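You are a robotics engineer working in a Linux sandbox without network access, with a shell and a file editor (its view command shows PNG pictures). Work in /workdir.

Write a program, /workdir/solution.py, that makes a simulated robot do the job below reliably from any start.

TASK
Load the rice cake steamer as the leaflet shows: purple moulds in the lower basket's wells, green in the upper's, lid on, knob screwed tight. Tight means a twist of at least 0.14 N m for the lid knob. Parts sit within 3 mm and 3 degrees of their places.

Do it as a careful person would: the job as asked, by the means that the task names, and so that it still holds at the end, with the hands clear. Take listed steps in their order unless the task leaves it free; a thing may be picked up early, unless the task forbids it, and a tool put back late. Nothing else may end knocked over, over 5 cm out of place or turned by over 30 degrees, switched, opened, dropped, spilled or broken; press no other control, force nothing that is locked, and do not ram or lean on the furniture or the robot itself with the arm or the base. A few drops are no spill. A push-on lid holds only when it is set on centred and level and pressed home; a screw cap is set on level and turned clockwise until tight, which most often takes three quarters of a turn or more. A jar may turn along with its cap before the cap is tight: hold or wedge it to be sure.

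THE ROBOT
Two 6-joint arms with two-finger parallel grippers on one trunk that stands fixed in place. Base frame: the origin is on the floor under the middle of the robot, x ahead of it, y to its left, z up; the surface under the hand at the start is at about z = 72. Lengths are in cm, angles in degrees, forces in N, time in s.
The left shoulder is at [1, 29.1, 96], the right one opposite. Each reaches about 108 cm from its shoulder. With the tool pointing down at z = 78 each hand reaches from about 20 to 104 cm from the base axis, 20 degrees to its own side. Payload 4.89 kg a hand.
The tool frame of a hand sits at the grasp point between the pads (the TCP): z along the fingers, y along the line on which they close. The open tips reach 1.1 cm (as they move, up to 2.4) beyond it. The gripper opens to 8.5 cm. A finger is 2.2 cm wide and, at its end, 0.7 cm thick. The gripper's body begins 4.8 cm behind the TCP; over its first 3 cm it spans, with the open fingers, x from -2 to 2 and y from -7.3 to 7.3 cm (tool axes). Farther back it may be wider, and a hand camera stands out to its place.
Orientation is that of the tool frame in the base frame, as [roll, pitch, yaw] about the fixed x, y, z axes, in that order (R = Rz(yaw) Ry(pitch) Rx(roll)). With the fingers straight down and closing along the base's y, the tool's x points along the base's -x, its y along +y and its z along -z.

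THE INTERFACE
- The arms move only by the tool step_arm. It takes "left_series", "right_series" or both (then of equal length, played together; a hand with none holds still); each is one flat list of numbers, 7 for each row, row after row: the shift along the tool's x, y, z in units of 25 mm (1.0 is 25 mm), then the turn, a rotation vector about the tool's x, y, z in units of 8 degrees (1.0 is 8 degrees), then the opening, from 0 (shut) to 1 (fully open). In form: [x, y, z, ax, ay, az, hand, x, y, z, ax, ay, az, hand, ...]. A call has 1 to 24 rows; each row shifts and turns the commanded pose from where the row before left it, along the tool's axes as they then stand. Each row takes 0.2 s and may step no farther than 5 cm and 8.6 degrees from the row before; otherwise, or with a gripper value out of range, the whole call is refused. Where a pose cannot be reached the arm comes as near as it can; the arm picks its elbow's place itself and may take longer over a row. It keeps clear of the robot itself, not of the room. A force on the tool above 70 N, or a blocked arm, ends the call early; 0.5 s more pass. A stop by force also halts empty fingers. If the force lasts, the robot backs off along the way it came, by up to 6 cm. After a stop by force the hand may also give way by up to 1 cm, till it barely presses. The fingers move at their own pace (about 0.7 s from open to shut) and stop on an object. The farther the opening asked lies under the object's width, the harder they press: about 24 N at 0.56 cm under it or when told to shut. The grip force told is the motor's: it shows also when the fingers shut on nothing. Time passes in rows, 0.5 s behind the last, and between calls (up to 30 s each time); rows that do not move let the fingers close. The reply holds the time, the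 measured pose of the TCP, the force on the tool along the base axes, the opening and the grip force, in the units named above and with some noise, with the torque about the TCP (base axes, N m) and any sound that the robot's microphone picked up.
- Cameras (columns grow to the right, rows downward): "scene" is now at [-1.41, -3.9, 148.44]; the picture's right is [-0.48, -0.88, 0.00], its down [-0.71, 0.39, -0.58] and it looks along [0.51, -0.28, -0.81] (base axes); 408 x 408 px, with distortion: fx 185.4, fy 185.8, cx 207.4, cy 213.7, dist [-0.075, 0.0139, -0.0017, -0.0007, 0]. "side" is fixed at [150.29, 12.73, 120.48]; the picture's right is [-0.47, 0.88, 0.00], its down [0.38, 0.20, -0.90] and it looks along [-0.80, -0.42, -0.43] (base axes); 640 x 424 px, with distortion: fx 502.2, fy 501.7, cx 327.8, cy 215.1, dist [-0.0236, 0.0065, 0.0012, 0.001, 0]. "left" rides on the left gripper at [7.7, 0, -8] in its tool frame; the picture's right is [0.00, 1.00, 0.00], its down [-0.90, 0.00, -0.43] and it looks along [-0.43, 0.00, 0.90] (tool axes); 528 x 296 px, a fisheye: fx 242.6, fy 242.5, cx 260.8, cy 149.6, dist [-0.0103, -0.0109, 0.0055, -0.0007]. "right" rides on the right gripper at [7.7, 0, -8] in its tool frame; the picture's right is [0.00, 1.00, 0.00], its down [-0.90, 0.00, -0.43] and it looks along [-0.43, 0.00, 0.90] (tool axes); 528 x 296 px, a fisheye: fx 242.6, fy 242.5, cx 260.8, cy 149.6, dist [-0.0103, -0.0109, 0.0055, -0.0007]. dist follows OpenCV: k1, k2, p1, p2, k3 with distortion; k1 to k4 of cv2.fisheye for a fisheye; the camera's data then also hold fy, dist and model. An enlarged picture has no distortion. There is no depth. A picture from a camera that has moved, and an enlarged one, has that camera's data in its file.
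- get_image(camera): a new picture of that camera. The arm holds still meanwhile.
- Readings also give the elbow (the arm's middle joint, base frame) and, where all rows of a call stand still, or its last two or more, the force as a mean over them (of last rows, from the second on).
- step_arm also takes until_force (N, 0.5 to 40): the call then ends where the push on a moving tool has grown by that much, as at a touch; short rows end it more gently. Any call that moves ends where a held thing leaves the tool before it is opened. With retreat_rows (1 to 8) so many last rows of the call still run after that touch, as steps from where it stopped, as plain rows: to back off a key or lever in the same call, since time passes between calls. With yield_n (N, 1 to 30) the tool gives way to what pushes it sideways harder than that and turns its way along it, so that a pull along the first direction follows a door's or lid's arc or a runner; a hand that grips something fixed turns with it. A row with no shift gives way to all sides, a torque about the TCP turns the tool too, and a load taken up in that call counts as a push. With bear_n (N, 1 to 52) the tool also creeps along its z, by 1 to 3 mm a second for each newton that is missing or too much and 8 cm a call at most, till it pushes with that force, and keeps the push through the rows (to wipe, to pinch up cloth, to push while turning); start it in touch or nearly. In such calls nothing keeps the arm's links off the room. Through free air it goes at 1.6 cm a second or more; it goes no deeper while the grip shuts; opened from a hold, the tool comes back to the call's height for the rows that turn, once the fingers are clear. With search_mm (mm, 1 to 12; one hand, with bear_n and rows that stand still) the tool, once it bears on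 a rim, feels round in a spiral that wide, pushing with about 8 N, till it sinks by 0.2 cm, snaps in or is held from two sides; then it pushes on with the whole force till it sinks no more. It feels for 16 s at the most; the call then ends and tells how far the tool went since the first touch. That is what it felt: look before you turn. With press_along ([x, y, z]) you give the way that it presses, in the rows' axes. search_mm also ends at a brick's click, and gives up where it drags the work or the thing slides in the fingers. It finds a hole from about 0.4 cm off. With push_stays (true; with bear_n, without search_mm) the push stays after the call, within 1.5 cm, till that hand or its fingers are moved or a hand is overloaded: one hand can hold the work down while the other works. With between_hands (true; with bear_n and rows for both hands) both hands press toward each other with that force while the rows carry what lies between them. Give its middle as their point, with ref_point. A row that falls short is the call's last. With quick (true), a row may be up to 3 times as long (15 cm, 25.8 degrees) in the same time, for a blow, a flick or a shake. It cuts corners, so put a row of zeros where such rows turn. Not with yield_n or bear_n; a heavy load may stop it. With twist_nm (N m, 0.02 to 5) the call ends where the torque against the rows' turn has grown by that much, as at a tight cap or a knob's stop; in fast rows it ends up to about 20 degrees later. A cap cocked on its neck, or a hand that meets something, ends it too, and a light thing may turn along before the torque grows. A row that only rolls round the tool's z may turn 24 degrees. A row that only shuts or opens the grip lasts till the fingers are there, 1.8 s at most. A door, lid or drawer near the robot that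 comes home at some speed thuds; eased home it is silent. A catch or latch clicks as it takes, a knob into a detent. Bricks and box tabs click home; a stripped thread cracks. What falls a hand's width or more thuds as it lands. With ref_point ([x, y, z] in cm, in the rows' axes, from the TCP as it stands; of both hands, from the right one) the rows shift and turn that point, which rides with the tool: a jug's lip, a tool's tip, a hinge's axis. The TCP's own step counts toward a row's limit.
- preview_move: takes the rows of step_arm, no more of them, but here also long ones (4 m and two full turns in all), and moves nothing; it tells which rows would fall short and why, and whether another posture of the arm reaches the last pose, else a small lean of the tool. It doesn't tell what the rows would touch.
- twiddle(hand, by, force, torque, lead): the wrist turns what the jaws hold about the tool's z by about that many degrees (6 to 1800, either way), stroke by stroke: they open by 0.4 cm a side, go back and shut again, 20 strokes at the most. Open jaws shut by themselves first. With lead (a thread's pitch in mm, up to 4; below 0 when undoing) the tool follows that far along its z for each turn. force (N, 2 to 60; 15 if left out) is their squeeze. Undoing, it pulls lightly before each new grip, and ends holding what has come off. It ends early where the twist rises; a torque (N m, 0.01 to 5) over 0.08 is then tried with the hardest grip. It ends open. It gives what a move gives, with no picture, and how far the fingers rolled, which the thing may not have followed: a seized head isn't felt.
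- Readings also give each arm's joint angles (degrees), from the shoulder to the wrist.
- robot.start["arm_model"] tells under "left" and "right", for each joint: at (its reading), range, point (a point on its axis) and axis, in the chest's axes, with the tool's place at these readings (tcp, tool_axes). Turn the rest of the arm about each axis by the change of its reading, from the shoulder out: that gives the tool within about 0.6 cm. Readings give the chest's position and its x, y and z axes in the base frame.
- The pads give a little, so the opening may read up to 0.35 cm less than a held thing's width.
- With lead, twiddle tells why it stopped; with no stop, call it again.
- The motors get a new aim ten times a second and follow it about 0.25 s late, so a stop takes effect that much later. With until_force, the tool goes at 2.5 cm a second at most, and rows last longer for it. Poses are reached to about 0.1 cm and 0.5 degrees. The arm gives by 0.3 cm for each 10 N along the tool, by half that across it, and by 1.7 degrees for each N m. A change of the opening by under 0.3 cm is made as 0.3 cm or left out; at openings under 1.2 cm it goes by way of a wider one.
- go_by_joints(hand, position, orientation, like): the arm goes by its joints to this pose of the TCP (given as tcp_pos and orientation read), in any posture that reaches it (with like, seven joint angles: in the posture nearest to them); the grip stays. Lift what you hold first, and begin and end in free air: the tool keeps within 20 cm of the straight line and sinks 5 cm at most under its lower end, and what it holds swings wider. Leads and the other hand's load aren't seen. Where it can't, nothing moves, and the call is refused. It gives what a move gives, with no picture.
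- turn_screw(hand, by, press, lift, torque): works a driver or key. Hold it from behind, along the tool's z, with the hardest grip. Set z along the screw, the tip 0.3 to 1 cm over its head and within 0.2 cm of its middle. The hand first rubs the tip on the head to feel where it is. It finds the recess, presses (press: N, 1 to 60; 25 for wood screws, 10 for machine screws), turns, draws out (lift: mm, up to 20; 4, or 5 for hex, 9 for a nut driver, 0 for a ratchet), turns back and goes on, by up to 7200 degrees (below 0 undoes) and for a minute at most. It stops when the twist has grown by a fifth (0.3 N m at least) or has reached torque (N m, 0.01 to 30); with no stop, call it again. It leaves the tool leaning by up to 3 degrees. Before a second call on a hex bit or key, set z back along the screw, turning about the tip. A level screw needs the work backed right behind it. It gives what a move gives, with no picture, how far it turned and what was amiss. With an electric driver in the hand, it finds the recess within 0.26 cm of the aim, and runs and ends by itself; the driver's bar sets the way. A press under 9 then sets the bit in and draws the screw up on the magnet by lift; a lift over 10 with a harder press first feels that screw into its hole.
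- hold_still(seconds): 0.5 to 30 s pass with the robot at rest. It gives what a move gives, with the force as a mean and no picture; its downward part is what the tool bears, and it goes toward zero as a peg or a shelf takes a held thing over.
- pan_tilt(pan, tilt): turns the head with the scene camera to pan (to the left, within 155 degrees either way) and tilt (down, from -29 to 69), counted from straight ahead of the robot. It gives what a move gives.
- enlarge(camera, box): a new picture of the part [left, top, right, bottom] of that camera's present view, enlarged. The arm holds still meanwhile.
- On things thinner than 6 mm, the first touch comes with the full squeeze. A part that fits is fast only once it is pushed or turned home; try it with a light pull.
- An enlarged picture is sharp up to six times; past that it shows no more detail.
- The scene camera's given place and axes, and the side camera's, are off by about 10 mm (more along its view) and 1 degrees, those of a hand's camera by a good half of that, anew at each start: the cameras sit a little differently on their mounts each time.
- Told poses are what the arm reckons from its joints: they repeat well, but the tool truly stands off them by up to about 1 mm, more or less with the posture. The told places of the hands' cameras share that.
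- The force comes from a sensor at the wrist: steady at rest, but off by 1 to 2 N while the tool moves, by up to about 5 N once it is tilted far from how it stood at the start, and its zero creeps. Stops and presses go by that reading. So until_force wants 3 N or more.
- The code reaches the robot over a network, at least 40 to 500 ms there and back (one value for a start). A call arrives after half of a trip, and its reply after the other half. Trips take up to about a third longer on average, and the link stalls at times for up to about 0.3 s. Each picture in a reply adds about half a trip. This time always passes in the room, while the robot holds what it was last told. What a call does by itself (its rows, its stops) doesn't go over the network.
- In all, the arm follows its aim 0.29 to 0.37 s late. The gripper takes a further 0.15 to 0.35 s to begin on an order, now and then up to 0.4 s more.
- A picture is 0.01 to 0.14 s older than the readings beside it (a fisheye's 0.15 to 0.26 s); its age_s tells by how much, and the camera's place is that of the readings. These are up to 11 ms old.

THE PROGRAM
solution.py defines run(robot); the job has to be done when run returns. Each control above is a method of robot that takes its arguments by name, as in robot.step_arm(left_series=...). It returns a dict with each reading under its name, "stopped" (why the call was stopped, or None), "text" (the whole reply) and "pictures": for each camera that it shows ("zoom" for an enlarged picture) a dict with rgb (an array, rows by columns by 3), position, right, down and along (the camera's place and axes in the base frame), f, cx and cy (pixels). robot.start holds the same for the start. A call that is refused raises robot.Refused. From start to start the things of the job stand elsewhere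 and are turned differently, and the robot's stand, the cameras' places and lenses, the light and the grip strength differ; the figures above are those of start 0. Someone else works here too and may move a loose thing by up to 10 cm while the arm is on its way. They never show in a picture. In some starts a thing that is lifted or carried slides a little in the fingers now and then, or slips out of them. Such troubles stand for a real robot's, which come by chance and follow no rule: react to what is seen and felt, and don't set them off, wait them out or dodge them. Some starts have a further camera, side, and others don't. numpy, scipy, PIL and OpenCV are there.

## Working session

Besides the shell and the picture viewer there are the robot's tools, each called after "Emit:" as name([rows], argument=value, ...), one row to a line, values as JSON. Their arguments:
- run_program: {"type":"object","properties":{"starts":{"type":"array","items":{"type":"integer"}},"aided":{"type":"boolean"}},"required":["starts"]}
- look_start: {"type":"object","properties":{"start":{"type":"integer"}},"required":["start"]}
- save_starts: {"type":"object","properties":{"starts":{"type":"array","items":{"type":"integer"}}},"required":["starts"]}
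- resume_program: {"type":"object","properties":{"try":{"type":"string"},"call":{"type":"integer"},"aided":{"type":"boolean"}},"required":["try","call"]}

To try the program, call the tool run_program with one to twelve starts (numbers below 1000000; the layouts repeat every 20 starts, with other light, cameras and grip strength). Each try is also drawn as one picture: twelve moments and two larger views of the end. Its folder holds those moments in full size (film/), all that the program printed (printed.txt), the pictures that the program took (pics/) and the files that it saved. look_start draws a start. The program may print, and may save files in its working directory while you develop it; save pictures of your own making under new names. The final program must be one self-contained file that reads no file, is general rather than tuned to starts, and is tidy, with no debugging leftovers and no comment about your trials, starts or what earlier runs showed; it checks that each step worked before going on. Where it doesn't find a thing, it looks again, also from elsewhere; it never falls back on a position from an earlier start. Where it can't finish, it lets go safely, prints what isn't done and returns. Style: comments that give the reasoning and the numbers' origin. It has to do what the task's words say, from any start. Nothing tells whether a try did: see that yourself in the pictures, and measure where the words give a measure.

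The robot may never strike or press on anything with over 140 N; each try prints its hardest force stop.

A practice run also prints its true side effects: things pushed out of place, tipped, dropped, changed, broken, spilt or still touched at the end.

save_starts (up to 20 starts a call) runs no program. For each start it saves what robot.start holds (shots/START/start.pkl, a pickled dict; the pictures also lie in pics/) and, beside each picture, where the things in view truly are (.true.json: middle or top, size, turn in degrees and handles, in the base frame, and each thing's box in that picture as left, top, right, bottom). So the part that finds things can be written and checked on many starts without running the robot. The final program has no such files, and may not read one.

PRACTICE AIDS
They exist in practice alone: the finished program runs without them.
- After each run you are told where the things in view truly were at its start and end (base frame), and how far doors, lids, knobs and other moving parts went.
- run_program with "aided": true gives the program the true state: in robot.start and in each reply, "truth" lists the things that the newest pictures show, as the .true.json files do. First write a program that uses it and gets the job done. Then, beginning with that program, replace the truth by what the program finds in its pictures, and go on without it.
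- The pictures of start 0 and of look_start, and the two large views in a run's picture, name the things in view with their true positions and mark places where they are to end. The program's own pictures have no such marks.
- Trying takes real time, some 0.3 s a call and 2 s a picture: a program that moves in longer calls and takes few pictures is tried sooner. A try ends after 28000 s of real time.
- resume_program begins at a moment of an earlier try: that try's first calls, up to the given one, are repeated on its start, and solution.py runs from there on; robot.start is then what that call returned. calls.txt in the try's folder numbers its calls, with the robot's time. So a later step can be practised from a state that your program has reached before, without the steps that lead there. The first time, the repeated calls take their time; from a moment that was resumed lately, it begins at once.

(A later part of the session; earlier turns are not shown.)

Emit:
run_program(starts=[410,411,412,413,414,415,416,417,418,419])

```text
start 410: the program ran to its end; ended at 612 s after 307 calls; force stops 0; side effects: none; picture: runs/045_start410/film.png
truly, at the start (base frame, cm): steamer pot middle [72.0, -32.7, 74.7], turned -180.0 degrees; steamer basket middle [99.5, -35.1, 74.4], turned 154.0 degrees; purple cake mould middle [86.6, -19.3, 73.4], turned 89.0 degrees; purple cake mould middle [93.1, -12.6, 73.4], turned 155.0 degrees; purple cake mould middle [80.9, -13.1, 73.4], turned 165.0 degrees; purple cake mould middle [50.5, -15.4, 73.4], turned 40.0 degrees; purple cake mould middle [67.7, -17.4, 73.4], turned 165.0 degrees; steamer basket middle [48.3, -33.4, 74.4], turned -147.0 degrees; green cake mould middle [29.5, -24.9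, 73.4], turned 88.0 degrees; green cake mould middle [42.0, -13.0, 73.4], turned 107.0 degrees; green cake mould middle [61.2, -15.6, 73.4], turned -155.0 degrees; green cake mould middle [32.4, -13.1, 73.4], turned 147.0 degrees; green cake mould middle [63.8, -9.4, 73.4], turned -3.0 degrees; steamer lid middle [107.2, -19.7, 73.9], turned 180.0 degrees; lid knob middle [30.8, -45.2, 73.4], turned -169.0 degrees; steamer leaflet middle [72.0, -53.9, 85.3], turned -180.0 degrees
truly, at the end (base frame, cm): steamer pot middle [72.0, -32.7, 74.7], turned 180.0 degrees; steamer basket middle [72.0, -32.7, 79.1], turned 180.0 degrees; purple cake mould middle [76.4, -34.2, 78.5], turned -21.0 degrees; purple cake mould middle [72.0, -37.4, 78.5], turned -175.0 degrees; purple cake mould middle [74.8, -28.9, 78.5], turned -135.0 degrees; purple cake mould middle [67.6, -34.2, 78.5], turned -90.0 degrees; purple cake mould middle [69.3, -28.9, 78.5], turned 154.0 degrees; steamer basket middle [72.1, -32.7, 83.2], turned 180.0 degrees; green cake mould middle [67.7, -34.1, 82.6], turned 148.0 degrees; green cake mould middle [74.7, -29.0, 82.6], turned -3.0 degrees; green cake mould middle [76.4, -34.1, 82.6], turned -75.0 degrees; green cake mould middle [69.3, -28.9, 82.6], turned -153.0 degrees; green cake mould middle [72.0, -37.4, 82.6], turned 37.0 degrees; steamer lid middle [72.1, -32.7, 86.8], turned 175.0 degrees; lid knob middle [72.1, -32.7, 89.1], turned 128.0 degrees; steamer leaflet middle [72.0, -53.9, 85.3], turned -180.0 degrees
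The knob is tight at 0.22 N m.
The steamer is loaded and closed.

start 411: the program ran to its end; ended at 644 s after 307 calls; force stops 0; side effects: none; picture: runs/045_start411/film.png
truly, at the start (base frame, cm): steamer pot middle [72.0, -32.7, 74.7], turned -180.0 degrees; steamer basket middle [95.9, -35.7, 74.4], turned 140.0 degrees; purple cake mould middle [66.2, -16.4, 73.4], turned 175.0 degrees; purple cake mould middle [72.2, -19.4, 73.4], turned -166.0 degrees; purple cake mould middle [72.1, -13.4, 73.4], turned 180.0 degrees; purple cake mould middle [79.0, -11.0, 73.4], turned 7.0 degrees; purple cake mould middle [85.5, -16.9, 73.4], turned -163.0 degrees; steamer basket middle [46.7, -35.4, 74.4], turned -151.0 degrees; green cake mould middle [56.5, -8.7, 73.4], turned 129.0 degrees; green cake mould middle [50.4, -18.7, 73.4], turned -94.0 degrees; green cake mould middle [28.8, -26.6, 73.4], turned -82.0 degrees; green cake mould middle [30.0, -15.3, 73.4], turned 127.0 degrees; green cake mould middle [43.9, -15.9, 73.4], turned -180.0 degrees; steamer lid middle [105.7, -19.2, 73.9], turned 170.0 degrees; lid knob middle [36.9, -12.4, 73.4], turned -153.0 degrees; steamer leaflet middle [72.0, -53.8, 85.3], turned -180.0 degrees
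truly, at the end (base frame, cm): steamer pot middle [72.1, -32.7, 74.7], turned 180.0 degrees; steamer basket middle [72.1, -32.7, 79.1], turned -180.0 degrees; purple cake mould middle [67.7, -34.1, 78.5], turned 45.0 degrees; purple cake mould middle [69.3, -28.9, 78.5], turned -116.0 degrees; purple cake mould middle [74.8, -28.9, 78.5], turned -161.0 degrees; purple cake mould middle [76.6, -34.1, 78.5], turned -113.0 degrees; purple cake mould middle [72.1, -37.3, 78.5], turned 167.0 degrees; steamer basket middle [72.0, -32.7, 83.2], turned -180.0 degrees; green cake mould middle [72.1, -37.3, 82.6], turned 169.0 degrees; green cake mould middle [76.5, -34.0, 82.6], turned -4.0 degrees; green cake mould middle [67.7, -34.1, 82.6], turned -122.0 degrees; green cake mould middle [69.4, -28.9, 82.6], turned -173.0 degrees; green cake mould middle [74.8, -28.9, 82.6], turned -120.0 degrees; steamer lid middle [72.0, -32.7, 86.8], turned 160.0 degrees; lid knob middle [72.0, -32.7, 89.1], turned 131.0 degrees; steamer leaflet middle [72.0, -53.8, 85.3], turned -180.0 degrees
The knob is tight at 0.22 N m.
The steamer is loaded and closed.

start 412: the program ran to its end; ended at 662 s after 307 calls; force stops 0; side effects: none; picture: runs/045_start412/film.png
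truly, at the start (base frame, cm): steamer pot middle [72.0, -32.7, 74.7], turned -180.0 degrees; steamer basket middle [95.2, -35.9, 74.4], turned 142.0 degrees; purple cake mould middle [84.5, -19.1, 73.4], turned 6.0 degrees; purple cake mould middle [91.9, -19.0, 73.4], turned -82.0 degrees; purple cake mould middle [64.8, -12.3, 73.4], turned -39.0 degrees; purple cake mould middle [74.4, -17.5, 73.4], turned -39.0 degrees; purple cake mould middle [89.0, -12.3, 73.4], turned -54.0 degrees; steamer basket middle [48.5, -35.9, 74.4], turned -142.0 degrees; green cake mould middle [41.0, -11.8, 73.4], turned 66.0 degrees; green cake mould middle [30.7, -16.5, 73.4], turned -32.0 degrees; green cake mould middle [51.6, -16.8, 73.4], turned -75.0 degrees; green cake mould middle [37.9, -18.5, 73.4], turned 178.0 degrees; green cake mould middle [51.4, -10.7, 73.4], turned -79.0 degrees; steamer lid middle [105.8, -19.3, 73.9], turned 173.0 degrees; lid knob middle [29.4, -28.4, 73.4], turned 52.0 degrees; steamer leaflet middle [70.5, -54.3, 85.3], turned -180.0 degrees
truly, at the end (base frame, cm): steamer pot middle [72.0, -32.7, 74.7], turned 180.0 degrees; steamer basket middle [72.0, -32.7, 79.1], turned 180.0 degrees; purple cake mould middle [74.8, -29.0, 78.5], turned 76.0 degrees; purple cake mould middle [72.0, -37.3, 78.5], turned -102.0 degrees; purple cake mould middle [67.6, -34.2, 78.5], turned 11.0 degrees; purple cake mould middle [69.3, -29.0, 78.5], turned -109.0 degrees; purple cake mould middle [76.5, -34.2, 78.5], turned -174.0 degrees; steamer basket middle [72.0, -32.8, 83.2], turned 180.0 degrees; green cake mould middle [74.8, -29.0, 82.6], turned 136.0 degrees; green cake mould middle [67.6, -34.1, 82.6], turned -162.0 degrees; green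 cake mould middle [76.4, -34.2, 82.6], turned 4.0 degrees; green cake mould middle [69.3, -29.0, 82.6], turned -122.0 degrees; green cake mould middle [72.1, -37.3, 82.6], turned -48.0 degrees; steamer lid middle [72.1, -32.7, 86.8], turned 172.0 degrees; lid knob middle [72.1, -32.7, 89.1], turned -11.0 degrees; steamer leaflet middle [70.5, -54.3, 85.3], turned -180.0 degrees
The knob is tight at 0.25 N m.
The steamer is loaded and closed.

start 413: the program ran to its end; ended at 624 s after 307 calls; force stops 0; side effects: none; picture: runs/045_start413/film.png
truly, at the start (base frame, cm): steamer pot middle [72.0, -32.7, 74.7], turned -180.0 degrees; steamer basket middle [95.2, -35.9, 74.4], turned 142.0 degrees; purple cake mould middle [73.5, -12.2, 73.4], turned -89.0 degrees; purple cake mould middle [84.3, -15.7, 73.4], turned 89.0 degrees; purple cake mould middle [53.8, -18.5, 73.4], turned -67.0 degrees; purple cake mould middle [70.7, -19.1, 73.4], turned -100.0 degrees; purple cake mould middle [36.1, -18.7, 73.4], turned 23.0 degrees; steamer basket middle [48.5, -35.9, 74.4], turned -142.0 degrees; green cake mould middle [44.4, -18.4, 73.4], turned 136.0 degrees; green cake mould middle [64.0, -17.6, 73.4], turned 177.0 degrees; green cake mould middle [57.3, -10.7, 73.4], turned -98.0 degrees; green cake mould middle [27.7, -20.7, 73.4], turned 86.0 degrees; green cake mould middle [46.9, -11.5, 73.4], turned -76.0 degrees; steamer lid middle [106.3, -19.2, 73.9], turned 174.0 degrees; lid knob middle [31.6, -40.0, 73.4], turned 102.0 degrees; steamer leaflet middle [72.0, -53.8, 85.3], turned -180.0 degrees
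truly, at the end (base frame, cm): steamer pot middle [72.0, -32.7, 74.7], turned 180.0 degrees; steamer basket middle [72.1, -32.7, 79.1], turned 180.0 degrees; purple cake mould middle [76.5, -34.1, 78.5], turned 171.0 degrees; purple cake mould middle [72.1, -37.3, 78.5], turned 99.0 degrees; purple cake mould middle [69.3, -29.0, 78.5], turned -7.0 degrees; purple cake mould middle [74.8, -28.9, 78.5], turned -150.0 degrees; purple cake mould middle [67.7, -34.1, 78.5], turned 73.0 degrees; steamer basket middle [72.0, -32.7, 83.2], turned 180.0 degrees; green cake mould middle [69.3, -28.9, 82.6], turned -164.0 degrees; green cake mould middle [72.0, -37.3, 82.6], turned -143.0 degrees; green cake mould middle [76.5, -34.2, 82.6], turned -18.0 degrees; green cake mould middle [67.6, -34.0, 82.6], turned -44.0 degrees; green cake mould middle [74.8, -29.0, 82.6], turned 172.0 degrees; steamer lid middle [72.0, -32.6, 86.8], turned 175.0 degrees; lid knob middle [72.0, -32.6, 89.1], turned 40.0 degrees; steamer leaflet middle [72.0, -53.8, 85.3], turned -180.0 degrees
The knob is tight at 0.24 N m.
The steamer is loaded and closed.

start 414: the program ran to its end; ended at 315 s after 38 calls; force stops 0; side effects: none; picture: runs/045_start414/film.png
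truly, at the start (base frame, cm): steamer pot middle [69.8, -34.0, 74.7], turned 180.0 degrees; steamer basket middle [95.2, -35.9, 74.4], turned 142.0 degrees; purple cake mould middle [64.6, -19.4, 73.4], turned 34.0 degrees; purple cake mould middle [77.5, -18.3, 73.4], turned 75.0 degrees; purple cake mould middle [44.7, -20.0, 73.4], turned 69.0 degrees; purple cake mould middle [55.2, -35.3, 73.4], turned 133.0 degrees; purple cake mould middle [90.3, -18.0, 73.4], turned 173.0 degrees; steamer basket middle [33.3, -40.7, 74.4], turned -70.0 degrees; green cake mould middle [51.4, -20.6, 73.4], turned -34.0 degrees; green cake mould middle [63.0, -12.8, 73.4], turned 161.0 degrees; green cake mould middle [36.2, -22.5, 73.4], turned -75.0 degrees; green cake mould middle [29.4, -21.4, 73.4], turned 102.0 degrees; green cake mould middle [36.8, -13.9, 73.4], turned -119.0 degrees; steamer lid middle [107.0, -19.1, 73.9], turned -179.0 degrees; lid knob middle [29.1, -15.6, 73.4], turned -95.0 degrees; steamer leaflet middle [72.0, -53.8, 85.3], turned -180.0 degrees
truly, at the end (base frame, cm): steamer pot middle [69.8, -34.0, 74.7], turned 180.0 degrees; steamer basket middle [95.2, -35.9, 74.4], turned 142.0 degrees; purple cake mould middle [64.6, -19.4, 73.4], turned 34.0 degrees; purple cake mould middle [77.5, -18.3, 73.4], turned 75.0 degrees; purple cake mould middle [44.7, -20.0, 73.4], turned 69.0 degrees; purple cake mould middle [55.2, -35.3, 73.4], turned 133.0 degrees; purple cake mould middle [90.3, -18.0, 73.4], turned 173.0 degrees; steamer basket middle [33.3, -40.7, 74.4], turned -70.0 degrees; green cake mould middle [51.4, -20.6, 73.4], turned -34.0 degrees; green cake mould middle [63.0, -12.8, 73.4], turned 161.0 degrees; green cake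 mould middle [36.2, -22.5, 73.4], turned -75.0 degrees; green cake mould middle [29.4, -21.4, 73.4], turned 102.0 degrees; green cake mould middle [36.8, -13.9, 73.4], turned -119.0 degrees; steamer lid middle [107.0, -19.1, 73.9], turned -179.0 degrees; lid knob middle [29.1, -15.6, 73.4], turned -95.0 degrees
Trying again: there is no place to look from.
Trying again: there is no place to look from.
Trying again: there is no place to look from.
Trying again: there is no place to look from.
Trying again: there is no place to look from.
Trying again: there is no place to look from.
Trying again: there is no place to look from.
Stopped: there is no place to look from. Not done: the lower basket, the purple moulds, the upper basket, the green moulds, the lid, the knob.

start 415: the program ran to its end; ended at 966 s after 462 calls; force stops 1, the hardest at 70 N; side effects: none; picture: runs/045_start415/film.png
truly, at the start (base frame, cm): steamer pot middle [72.0, -27.7, 74.7], turned -180.0 degrees; steamer basket middle [95.2, -30.9, 74.4], turned 142.0 degrees; purple cake mould middle [81.9, -7.3, 73.4], turned -15.0 degrees; purple cake mould middle [91.8, -11.8, 73.4], turned -141.0 degrees; purple cake mould middle [77.6, -15.2, 73.4], turned 70.0 degrees; purple cake mould middle [51.7, -13.2, 73.4], turned -92.0 degrees; purple cake mould middle [66.8, -13.2, 73.4], turned 12.0 degrees; steamer basket middle [48.5, -30.9, 74.4], turned -142.0 degrees; green cake mould middle [58.6, -7.4, 73.4], turned -129.0 degrees; green cake mould middle [44.1, -6.7, 73.4], turned 174.0 degrees; green cake mould middle [34.9, -13.7, 73.4], turned -164.0 degrees; green cake mould middle [30.2, -24.7, 73.4], turned -70.0 degrees; green cake mould middle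 [74.1, -7.6, 73.4], turned 139.0 degrees; steamer lid middle [107.6, -15.2, 73.9], turned 176.0 degrees; lid knob middle [31.4, -36.5, 73.4], turned 157.0 degrees; steamer leaflet middle [72.8, -49.4, 85.3], turned -180.0 degrees
truly, at the end (base frame, cm): steamer pot middle [72.0, -27.7, 74.7], turned -180.0 degrees; steamer basket middle [71.9, -27.8, 79.1], turned -179.0 degrees; purple cake mould middle [76.3, -29.2, 78.5], turned 46.0 degrees; purple cake mould middle [72.0, -32.4, 78.5], turned -160.0 degrees; purple cake mould middle [74.5, -24.1, 78.5], turned 71.0 degrees; purple cake mould middle [67.5, -29.3, 78.5], turned -42.0 degrees; purple cake mould middle [69.1, -24.1, 78.5], turned -86.0 degrees; steamer basket middle [71.8, -28.0, 83.2], turned -179.0 degrees; green cake mould middle [76.2, -29.4, 82.6], turned -69.0 degrees; green cake mould middle [74.4, -24.3, 82.6], turned 65.0 degrees; green cake mould middle [69.0, -24.3, 82.6], turned -103.0 degrees; green cake mould middle [67.4, -29.4, 82.6], turned -10.0 degrees; green cake mould middle [71.8, -32.5, 82.6], turned 110.0 degrees; steamer lid middle [75.5, -16.6, 80.4], turned 179.0 degrees; lid knob middle [76.1, -14.2, 81.4], turned 129.0 degrees; steamer leaflet middle [72.8, -49.4, 85.3], turned -180.0 degrees
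Trying again: the knob slipped from the fingers.
Trying again: the knob slipped from the fingers.
Trying again: the pot was not found again.
Trying again: the pot was not found again.
Trying again: the pot was not found again.
Trying again: the pot was not found again.
Trying again: the pot was not found again.
Stopped: the pot was not found again. Not done: the knob.

start 416: the program ran to its end; ended at 655 s after 331 calls; force stops 0; side effects: none; picture: runs/045_start416/film.png
truly, at the start (base frame, cm): steamer pot middle [70.6, -32.5, 74.7], turned -177.0 degrees; steamer basket middle [97.2, -35.5, 74.4], turned 148.0 degrees; purple cake mould middle [66.5, -13.7, 73.4], turned 121.0 degrees; purple cake mould middle [93.6, -13.0, 73.4], turned 106.0 degrees; purple cake mould middle [59.4, -13.2, 73.4], turned 78.0 degrees; purple cake mould middle [80.8, -13.9, 73.4], turned 12.0 degrees; purple cake mould middle [41.5, -11.8, 73.4], turned -120.0 degrees; steamer basket middle [47.3, -32.8, 74.4], turned -5.0 degrees; green cake mould middle [32.7, -14.6, 73.4], turned -49.0 degrees; green cake mould middle [52.8, -17.7, 73.4], turned -33.0 degrees; green cake mould middle [30.1, -32.1, 73.4], turned 11.0 degrees; green cake mould middle [29.2, -22.6, 73.4], turned -155.0 degrees; green cake mould middle [50.2, -9.7, 73.4], turned 160.0 degrees; steamer lid middle [107.2, -19.7, 73.9], turned -180.0 degrees; lid knob middle [40.0, -48.4, 73.4], turned 83.0 degrees; steamer leaflet middle [72.0, -53.8, 85.3], turned -180.0 degrees
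truly, at the end (base frame, cm): steamer pot middle [70.6, -32.5, 74.7], turned -178.0 degrees; steamer basket middle [70.6, -32.4, 79.1], turned -178.0 degrees; purple cake mould middle [73.2, -28.6, 78.5], turned -179.0 degrees; purple cake mould middle [70.8, -37.0, 78.5], turned 76.0 degrees; purple cake mould middle [67.8, -28.8, 78.5], turned 138.0 degrees; purple cake mould middle [75.1, -33.7, 78.5], turned -108.0 degrees; purple cake mould middle [66.3, -34.1, 78.5], turned 110.0 degrees; steamer basket middle [70.6, -32.4, 83.2], turned -177.0 degrees; green cake mould middle [73.2, -28.6, 82.6], turned 12.0 degrees; green cake mould middle [75.1, -33.7, 82.6], turned 34.0 degrees; green cake mould middle [66.2, -34.1, 82.6], turned 21.0 degrees; green cake mould middle [67.7, -28.8, 82.6], turned -95.0 degrees; green cake mould middle [70.8, -37.1, 82.6], turned 70.0 degrees; steamer lid middle [70.6, -32.5, 86.8], turned 173.0 degrees; lid knob middle [70.6, -32.5, 89.1], turned 19.0 degrees; steamer leaflet middle [72.0, -53.8, 85.3], turned -180.0 degrees
Trying again: the fingers missed the basket.
The knob is tight at 0.23 N m.
The steamer is loaded and closed.

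start 417: the program ran to its end; ended at 656 s after 329 calls; force stops 0; side effects: none; picture: runs/045_start417/film.png
truly, at the start (base frame, cm): steamer pot middle [72.0, -32.7, 74.7], turned -180.0 degrees; steamer basket middle [96.8, -34.6, 74.4], turned 146.0 degrees; purple cake mould middle [81.6, -13.7, 73.4], turned -50.0 degrees; purple cake mould middle [92.2, -17.3, 73.4], turned 44.0 degrees; purple cake mould middle [91.9, -9.9, 73.4], turned -55.0 degrees; purple cake mould middle [42.1, -15.2, 73.4], turned 26.0 degrees; purple cake mould middle [34.5, -12.4, 73.4], turned -96.0 degrees; steamer basket middle [48.5, -35.9, 74.4], turned -142.0 degrees; green cake mould middle [29.2, -39.8, 73.4], turned -149.0 degrees; green cake mould middle [64.2, -16.3, 73.4], turned 73.0 degrees; green cake mould middle [71.2, -12.5, 73.4], turned 126.0 degrees; green cake mould middle [30.4, -19.3, 73.4], turned -47.0 degrees; green cake mould middle [49.1, -13.1, 73.4], turned -94.0 degrees; steamer lid middle [107.2, -19.7, 73.9], turned 180.0 degrees; lid knob middle [30.7, -32.6, 73.4], turned 143.0 degrees; steamer leaflet middle [72.0, -53.9, 85.3], turned -180.0 degrees
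truly, at the end (base frame, cm): steamer pot middle [72.0, -32.7, 74.7], turned 180.0 degrees; steamer basket middle [72.1, -32.7, 79.1], turned 180.0 degrees; purple cake mould middle [74.8, -29.0, 78.5], turned 20.0 degrees; purple cake mould middle [76.5, -34.1, 78.5], turned -76.0 degrees; purple cake mould middle [72.1, -37.3, 78.5], turned -114.0 degrees; purple cake mould middle [69.3, -28.9, 78.5], turned 86.0 degrees; purple cake mould middle [67.6, -34.1, 78.5], turned 134.0 degrees; steamer basket middle [72.1, -32.7, 83.2], turned -180.0 degrees; green cake mould middle [67.6, -34.2, 82.6], turned -129.0 degrees; green cake mould middle [76.4, -34.1, 82.6], turned 154.0 degrees; green cake mould middle [72.1, -37.2, 82.6], turned 160.0 degrees; green cake mould middle [69.3, -29.0, 82.6], turned 13.0 degrees; green cake mould middle [74.7, -28.9, 82.6], turned 156.0 degrees; steamer lid middle [72.1, -32.7, 86.8], turned -175.0 degrees; lid knob middle [72.1, -32.7, 89.1], turned 79.0 degrees; steamer leaflet middle [72.0, -53.9, 85.3], turned -180.0 degrees
Trying again: the fingers missed the lid.
The knob is tight at 0.23 N m.
The steamer is loaded and closed.

start 418: the program ran to its end; ended at 681 s after 330 calls; force stops 0; side effects: none; picture: runs/045_start418/film.png
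truly, at the start (base frame, cm): steamer pot middle [72.0, -27.7, 74.7], turned -180.0 degrees; steamer basket middle [96.5, -30.3, 74.4], turned 140.0 degrees; purple cake mould middle [75.2, -6.4, 73.4], turned -46.0 degrees; purple cake mould middle [91.9, -8.5, 73.4], turned -148.0 degrees; purple cake mould middle [84.6, -9.1, 73.4], turned -28.0 degrees; purple cake mould middle [77.5, -13.1, 73.4], turned 167.0 degrees; purple cake mould middle [62.6, -11.2, 73.4], turned -132.0 degrees; steamer basket middle [48.5, -30.9, 74.4], turned -142.0 degrees; green cake mould middle [46.8, -8.1, 73.4], turned -170.0 degrees; green cake mould middle [28.6, -17.1, 73.4], turned -108.0 degrees; green cake mould middle [29.4, -7.9, 73.4], turned -112.0 degrees; green cake mould middle [39.5, -8.8, 73.4], turned 122.0 degrees; green cake mould middle [55.3, -8.7, 73.4], turned -145.0 degrees; steamer lid middle [106.5, -13.6, 73.9], turned -180.0 degrees; lid knob middle [30.9, -26.5, 73.4], turned -159.0 degrees; steamer leaflet middle [72.0, -48.8, 85.3], turned -180.0 degrees
truly, at the end (base frame, cm): steamer pot middle [72.0, -27.7, 74.7], turned 180.0 degrees; steamer basket middle [72.0, -27.6, 79.1], turned 180.0 degrees; purple cake mould middle [74.8, -24.0, 78.5], turned -167.0 degrees; purple cake mould middle [72.0, -32.2, 78.5], turned 172.0 degrees; purple cake mould middle [76.4, -29.1, 78.5], turned 31.0 degrees; purple cake mould middle [69.3, -23.9, 78.5], turned 107.0 degrees; purple cake mould middle [67.6, -29.1, 78.5], turned -82.0 degrees; steamer basket middle [72.1, -27.7, 83.2], turned 180.0 degrees; green cake mould middle [76.5, -29.1, 82.6], turned -111.0 degrees; green cake mould middle [67.7, -29.0, 82.6], turned -59.0 degrees; green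 cake mould middle [69.4, -23.9, 82.6], turned -52.0 degrees; green cake mould middle [74.8, -23.9, 82.6], turned 2.0 degrees; green cake mould middle [72.0, -32.2, 82.6], turned -176.0 degrees; steamer lid middle [72.1, -27.6, 86.8], turned 168.0 degrees; lid knob middle [72.1, -27.6, 89.1], turned 133.0 degrees; steamer leaflet middle [72.0, -48.8, 85.3], turned -180.0 degrees
The knob is tight at 0.24 N m.
The steamer is loaded and closed.

start 419: the program ran to its end; ended at 603 s after 323 calls; force stops 0; side effects: none; picture: runs/045_start419/film.png
truly, at the start (base frame, cm): steamer pot middle [72.0, -32.7, 74.7], turned -180.0 degrees; steamer basket middle [95.2, -35.9, 74.4], turned 142.0 degrees; purple cake mould middle [80.9, -19.0, 73.4], turned 168.0 degrees; purple cake mould middle [91.7, -17.9, 73.4], turned 160.0 degrees; purple cake mould middle [71.2, -20.2, 73.4], turned -80.0 degrees; purple cake mould middle [87.5, -10.0, 73.4], turned 122.0 degrees; purple cake mould middle [77.6, -12.4, 73.4], turned -56.0 degrees; steamer basket middle [48.5, -35.9, 74.4], turned -142.0 degrees; green cake mould middle [49.6, -15.7, 73.4], turned 135.0 degrees; green cake mould middle [37.0, -9.1, 73.4], turned 124.0 degrees; green cake mould middle [29.0, -23.4, 73.4], turned 16.0 degrees; green cake mould middle [64.0, -15.2, 73.4], turned -91.0 degrees; green cake mould middle [39.5, -18.5, 73.4], turned -123.0 degrees; steamer lid middle [108.5, -20.0, 73.9], turned 175.0 degrees; lid knob middle [27.7, -30.0, 73.4], turned 153.0 degrees; steamer leaflet middle [72.0, -53.8, 85.3], turned -180.0 degrees
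truly, at the end (base frame, cm): steamer pot middle [72.0, -32.7, 74.7], turned 180.0 degrees; steamer basket middle [72.0, -32.6, 79.1], turned -180.0 degrees; purple cake mould middle [74.7, -28.9, 78.5], turned -132.0 degrees; purple cake mould middle [72.1, -37.3, 78.5], turned 140.0 degrees; purple cake mould middle [67.7, -34.1, 78.5], turned -160.0 degrees; purple cake mould middle [76.4, -34.1, 78.5], turned 2.0 degrees; purple cake mould middle [69.3, -28.9, 78.5], turned -166.0 degrees; steamer basket middle [72.0, -32.7, 83.2], turned -180.0 degrees; green cake mould middle [76.4, -34.0, 82.6], turned -165.0 degrees; green cake mould middle [74.8, -28.9, 82.6], turned 174.0 degrees; green cake mould middle [67.6, -34.1, 82.6], turned 67.0 degrees; green cake mould middle [72.1, -37.2, 82.6], turned -152.0 degrees; green cake mould middle [69.2, -28.9, 82.6], turned -53.0 degrees; steamer lid middle [72.0, -32.6, 86.8], turned 170.0 degrees; lid knob middle [72.0, -32.6, 89.1], turned 56.0 degrees; steamer leaflet middle [72.0, -53.8, 85.3], turned -180.0 degrees
Trying again: the fingers missed the green mould.
The knob is tight at 0.25 N m.
The steamer is loaded and closed.
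```

```bash
cd /workdir; ls runs | tail -15; ls runs/045_start414 runs/045_start414/pics | head -60; cat runs/045_start414/printed.txt; cat runs/045_start414/calls.txt | cut -c1-200
```

```text
044_start321
044_start322
044_start323
044_start324
044_start325
045_start410
045_start411
045_start412
045_start413
045_start414
045_start415
045_start416
045_start417
045_start418
045_start419
runs/045_start414:
calls.txt
film
film.png
pics
printed.txt
solution.py

runs/045_start414/pics:
000_left.json
000_left.png
000_right.json
000_right.png
000_scene.json
000_scene.png
000_side.json
000_side.png
003_zoom.json
003_zoom.png
006_zoom.json
006_zoom.png
009_zoom.json
009_zoom.png
011_zoom.json
011_zoom.png
014_zoom.json
014_zoom.png
017_zoom.json
017_zoom.png
019_zoom.json
019_zoom.png
022_zoom.json
022_zoom.png
025_zoom.json
025_zoom.png
027_zoom.json
027_zoom.png
Trying again: there is no place to look from.
Trying again: there is no place to look from.
Trying again: there is no place to look from.
Trying again: there is no place to look from.
Trying again: there is no place to look from.
Trying again: there is no place to look from.
Trying again: there is no place to look from.
Stopped: there is no place to look from. Not done: the lower basket, the purple moulds, the upper basket, the green moulds, the lid, the knob.
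1 2.5 s step_arm
2 5.0 s step_arm
3 5.0 s enlarge
4 8.5 s step_arm
5 8.6 s enlarge
6 11.2 s step_arm
7 11.2 s enlarge
8 14.2 s step_arm
9 14.2 s enlarge
10 24.3 s step_arm
11 24.4 s enlarge
12 30.1 s step_arm
13 30.1 s enlarge
14 34.6 s step_arm
15 34.7 s enlarge
16 39.4 s step_arm
17 39.5 s enlarge
18 47.4 s step_arm
19 47.5 s enlarge
20 52.1 s step_arm
21 52.2 s enlarge
22 83.2 s step_arm
23 85.0 s step_arm
24 116.0 s step_arm
25 117.8 s step_arm
26 148.7 s step_arm
27 150.5 s step_arm
28 181.4 s step_arm
29 183.2 s step_arm
30 214.2 s step_arm
31 216.0 s step_arm
32 246.9 s step_arm
33 248.7 s step_arm
34 279.7 s step_arm
35 281.4 s step_arm
36 312.4 s step_arm
37 314.2 s step_arm
38 315.4 s step_arm
```

```bash
cd /workdir; cat runs/045_start415/printed.txt; wc -l runs/045_start415/calls.txt; tail -120 runs/045_start415/calls.txt | cut -c1-180
```

```text
Trying again: the knob slipped from the fingers.
Trying again: the knob slipped from the fingers.
Trying again: the pot was not found again.
Trying again: the pot was not found again.
Trying again: the pot was not found again.
Trying again: the pot was not found again.
Trying again: the pot was not found again.
Stopped: the pot was not found again. Not done: the knob.
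462 runs/045_start415/calls.txt
343 703.2 s enlarge
344 706.5 s step_arm
345 706.8 s enlarge
346 713.4 s step_arm
347 715.7 s step_arm
348 716.0 s enlarge
349 720.0 s step_arm
350 720.3 s enlarge
351 723.1 s step_arm
352 723.4 s enlarge
353 725.8 s step_arm
354 726.1 s enlarge
355 728.0 s step_arm
356 728.3 s enlarge
357 732.2 s step_arm
358 732.5 s enlarge
359 736.5 s step_arm
360 736.8 s enlarge
361 743.2 s step_arm
362 746.5 s step_arm
363 746.8 s enlarge
364 752.1 s step_arm
365 752.4 s enlarge
366 754.4 s step_arm
367 754.7 s enlarge
368 759.5 s step_arm
369 759.8 s enlarge
370 761.5 s step_arm
371 761.8 s enlarge
372 765.8 s step_arm
373 766.0 s enlarge
374 770.0 s step_arm
375 770.3 s enlarge
376 772.9 s step_arm
377 773.2 s enlarge
378 775.0 s step_arm
379 775.3 s enlarge
380 779.2 s step_arm
381 779.5 s enlarge
382 782.8 s step_arm
383 783.1 s enlarge
384 786.4 s step_arm
385 786.7 s enlarge
386 791.3 s step_arm
387 791.6 s enlarge
388 796.4 s step_arm
389 796.7 s enlarge
390 803.1 s step_arm
391 805.4 s step_arm
392 805.8 s enlarge
393 810.6 s step_arm
394 810.9 s enlarge
395 812.2 s step_arm
396 814.1 s step_arm
397 816.4 s step_arm
398 816.7 s enlarge
399 821.3 s step_arm
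400 821.6 s enlarge
401 828.2 s step_arm
402 830.7 s step_arm
403 831.0 s enlarge
404 835.6 s step_arm
405 835.9 s enlarge
406 840.7 s step_arm
407 841.0 s enlarge
408 842.3 s step_arm
409 844.2 s step_arm
410 846.5 s step_arm
411 846.8 s enlarge
412 851.4 s step_arm
413 851.7 s enlarge
414 856.5 s step_arm
415 856.8 s enlarge
416 863.2 s step_arm
417 865.7 s step_arm
418 866.0 s enlarge
419 870.9 s step_arm
420 871.2 s enlarge
421 872.5 s step_arm
422 874.4 s step_arm
423 876.7 s step_arm
424 877.0 s enlarge
425 881.5 s step_arm
426 881.8 s enlarge
427 888.5 s step_arm
428 890.8 s step_arm
429 891.1 s enlarge
430 895.9 s step_arm
431 896.2 s enlarge
432 901.0 s step_arm
433 901.3 s enlarge
434 902.6 s step_arm
435 904.5 s step_arm
436 906.8 s step_arm
437 907.1 s enlarge
438 911.9 s step_arm
439 912.2 s enlarge
440 916.8 s step_arm
441 917.1 s enlarge
442 923.5 s step_arm
443 926.0 s step_arm
444 926.3 s enlarge
445 930.9 s step_arm
446 931.2 s enlarge
447 932.5 s step_arm
448 934.5 s step_arm
449 936.8 s step_arm
450 937.0 s enlarge
451 941.6 s step_arm
452 942.0 s enlarge
453 948.7 s step_arm
454 951.2 s step_arm
455 951.5 s enlarge
456 956.1 s step_arm
457 956.4 s enlarge
458 961.0 s step_arm
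459 961.3 s enlarge
460 962.6 s step_arm
461 964.6 s step_arm
462 965.9 s step_arm
```

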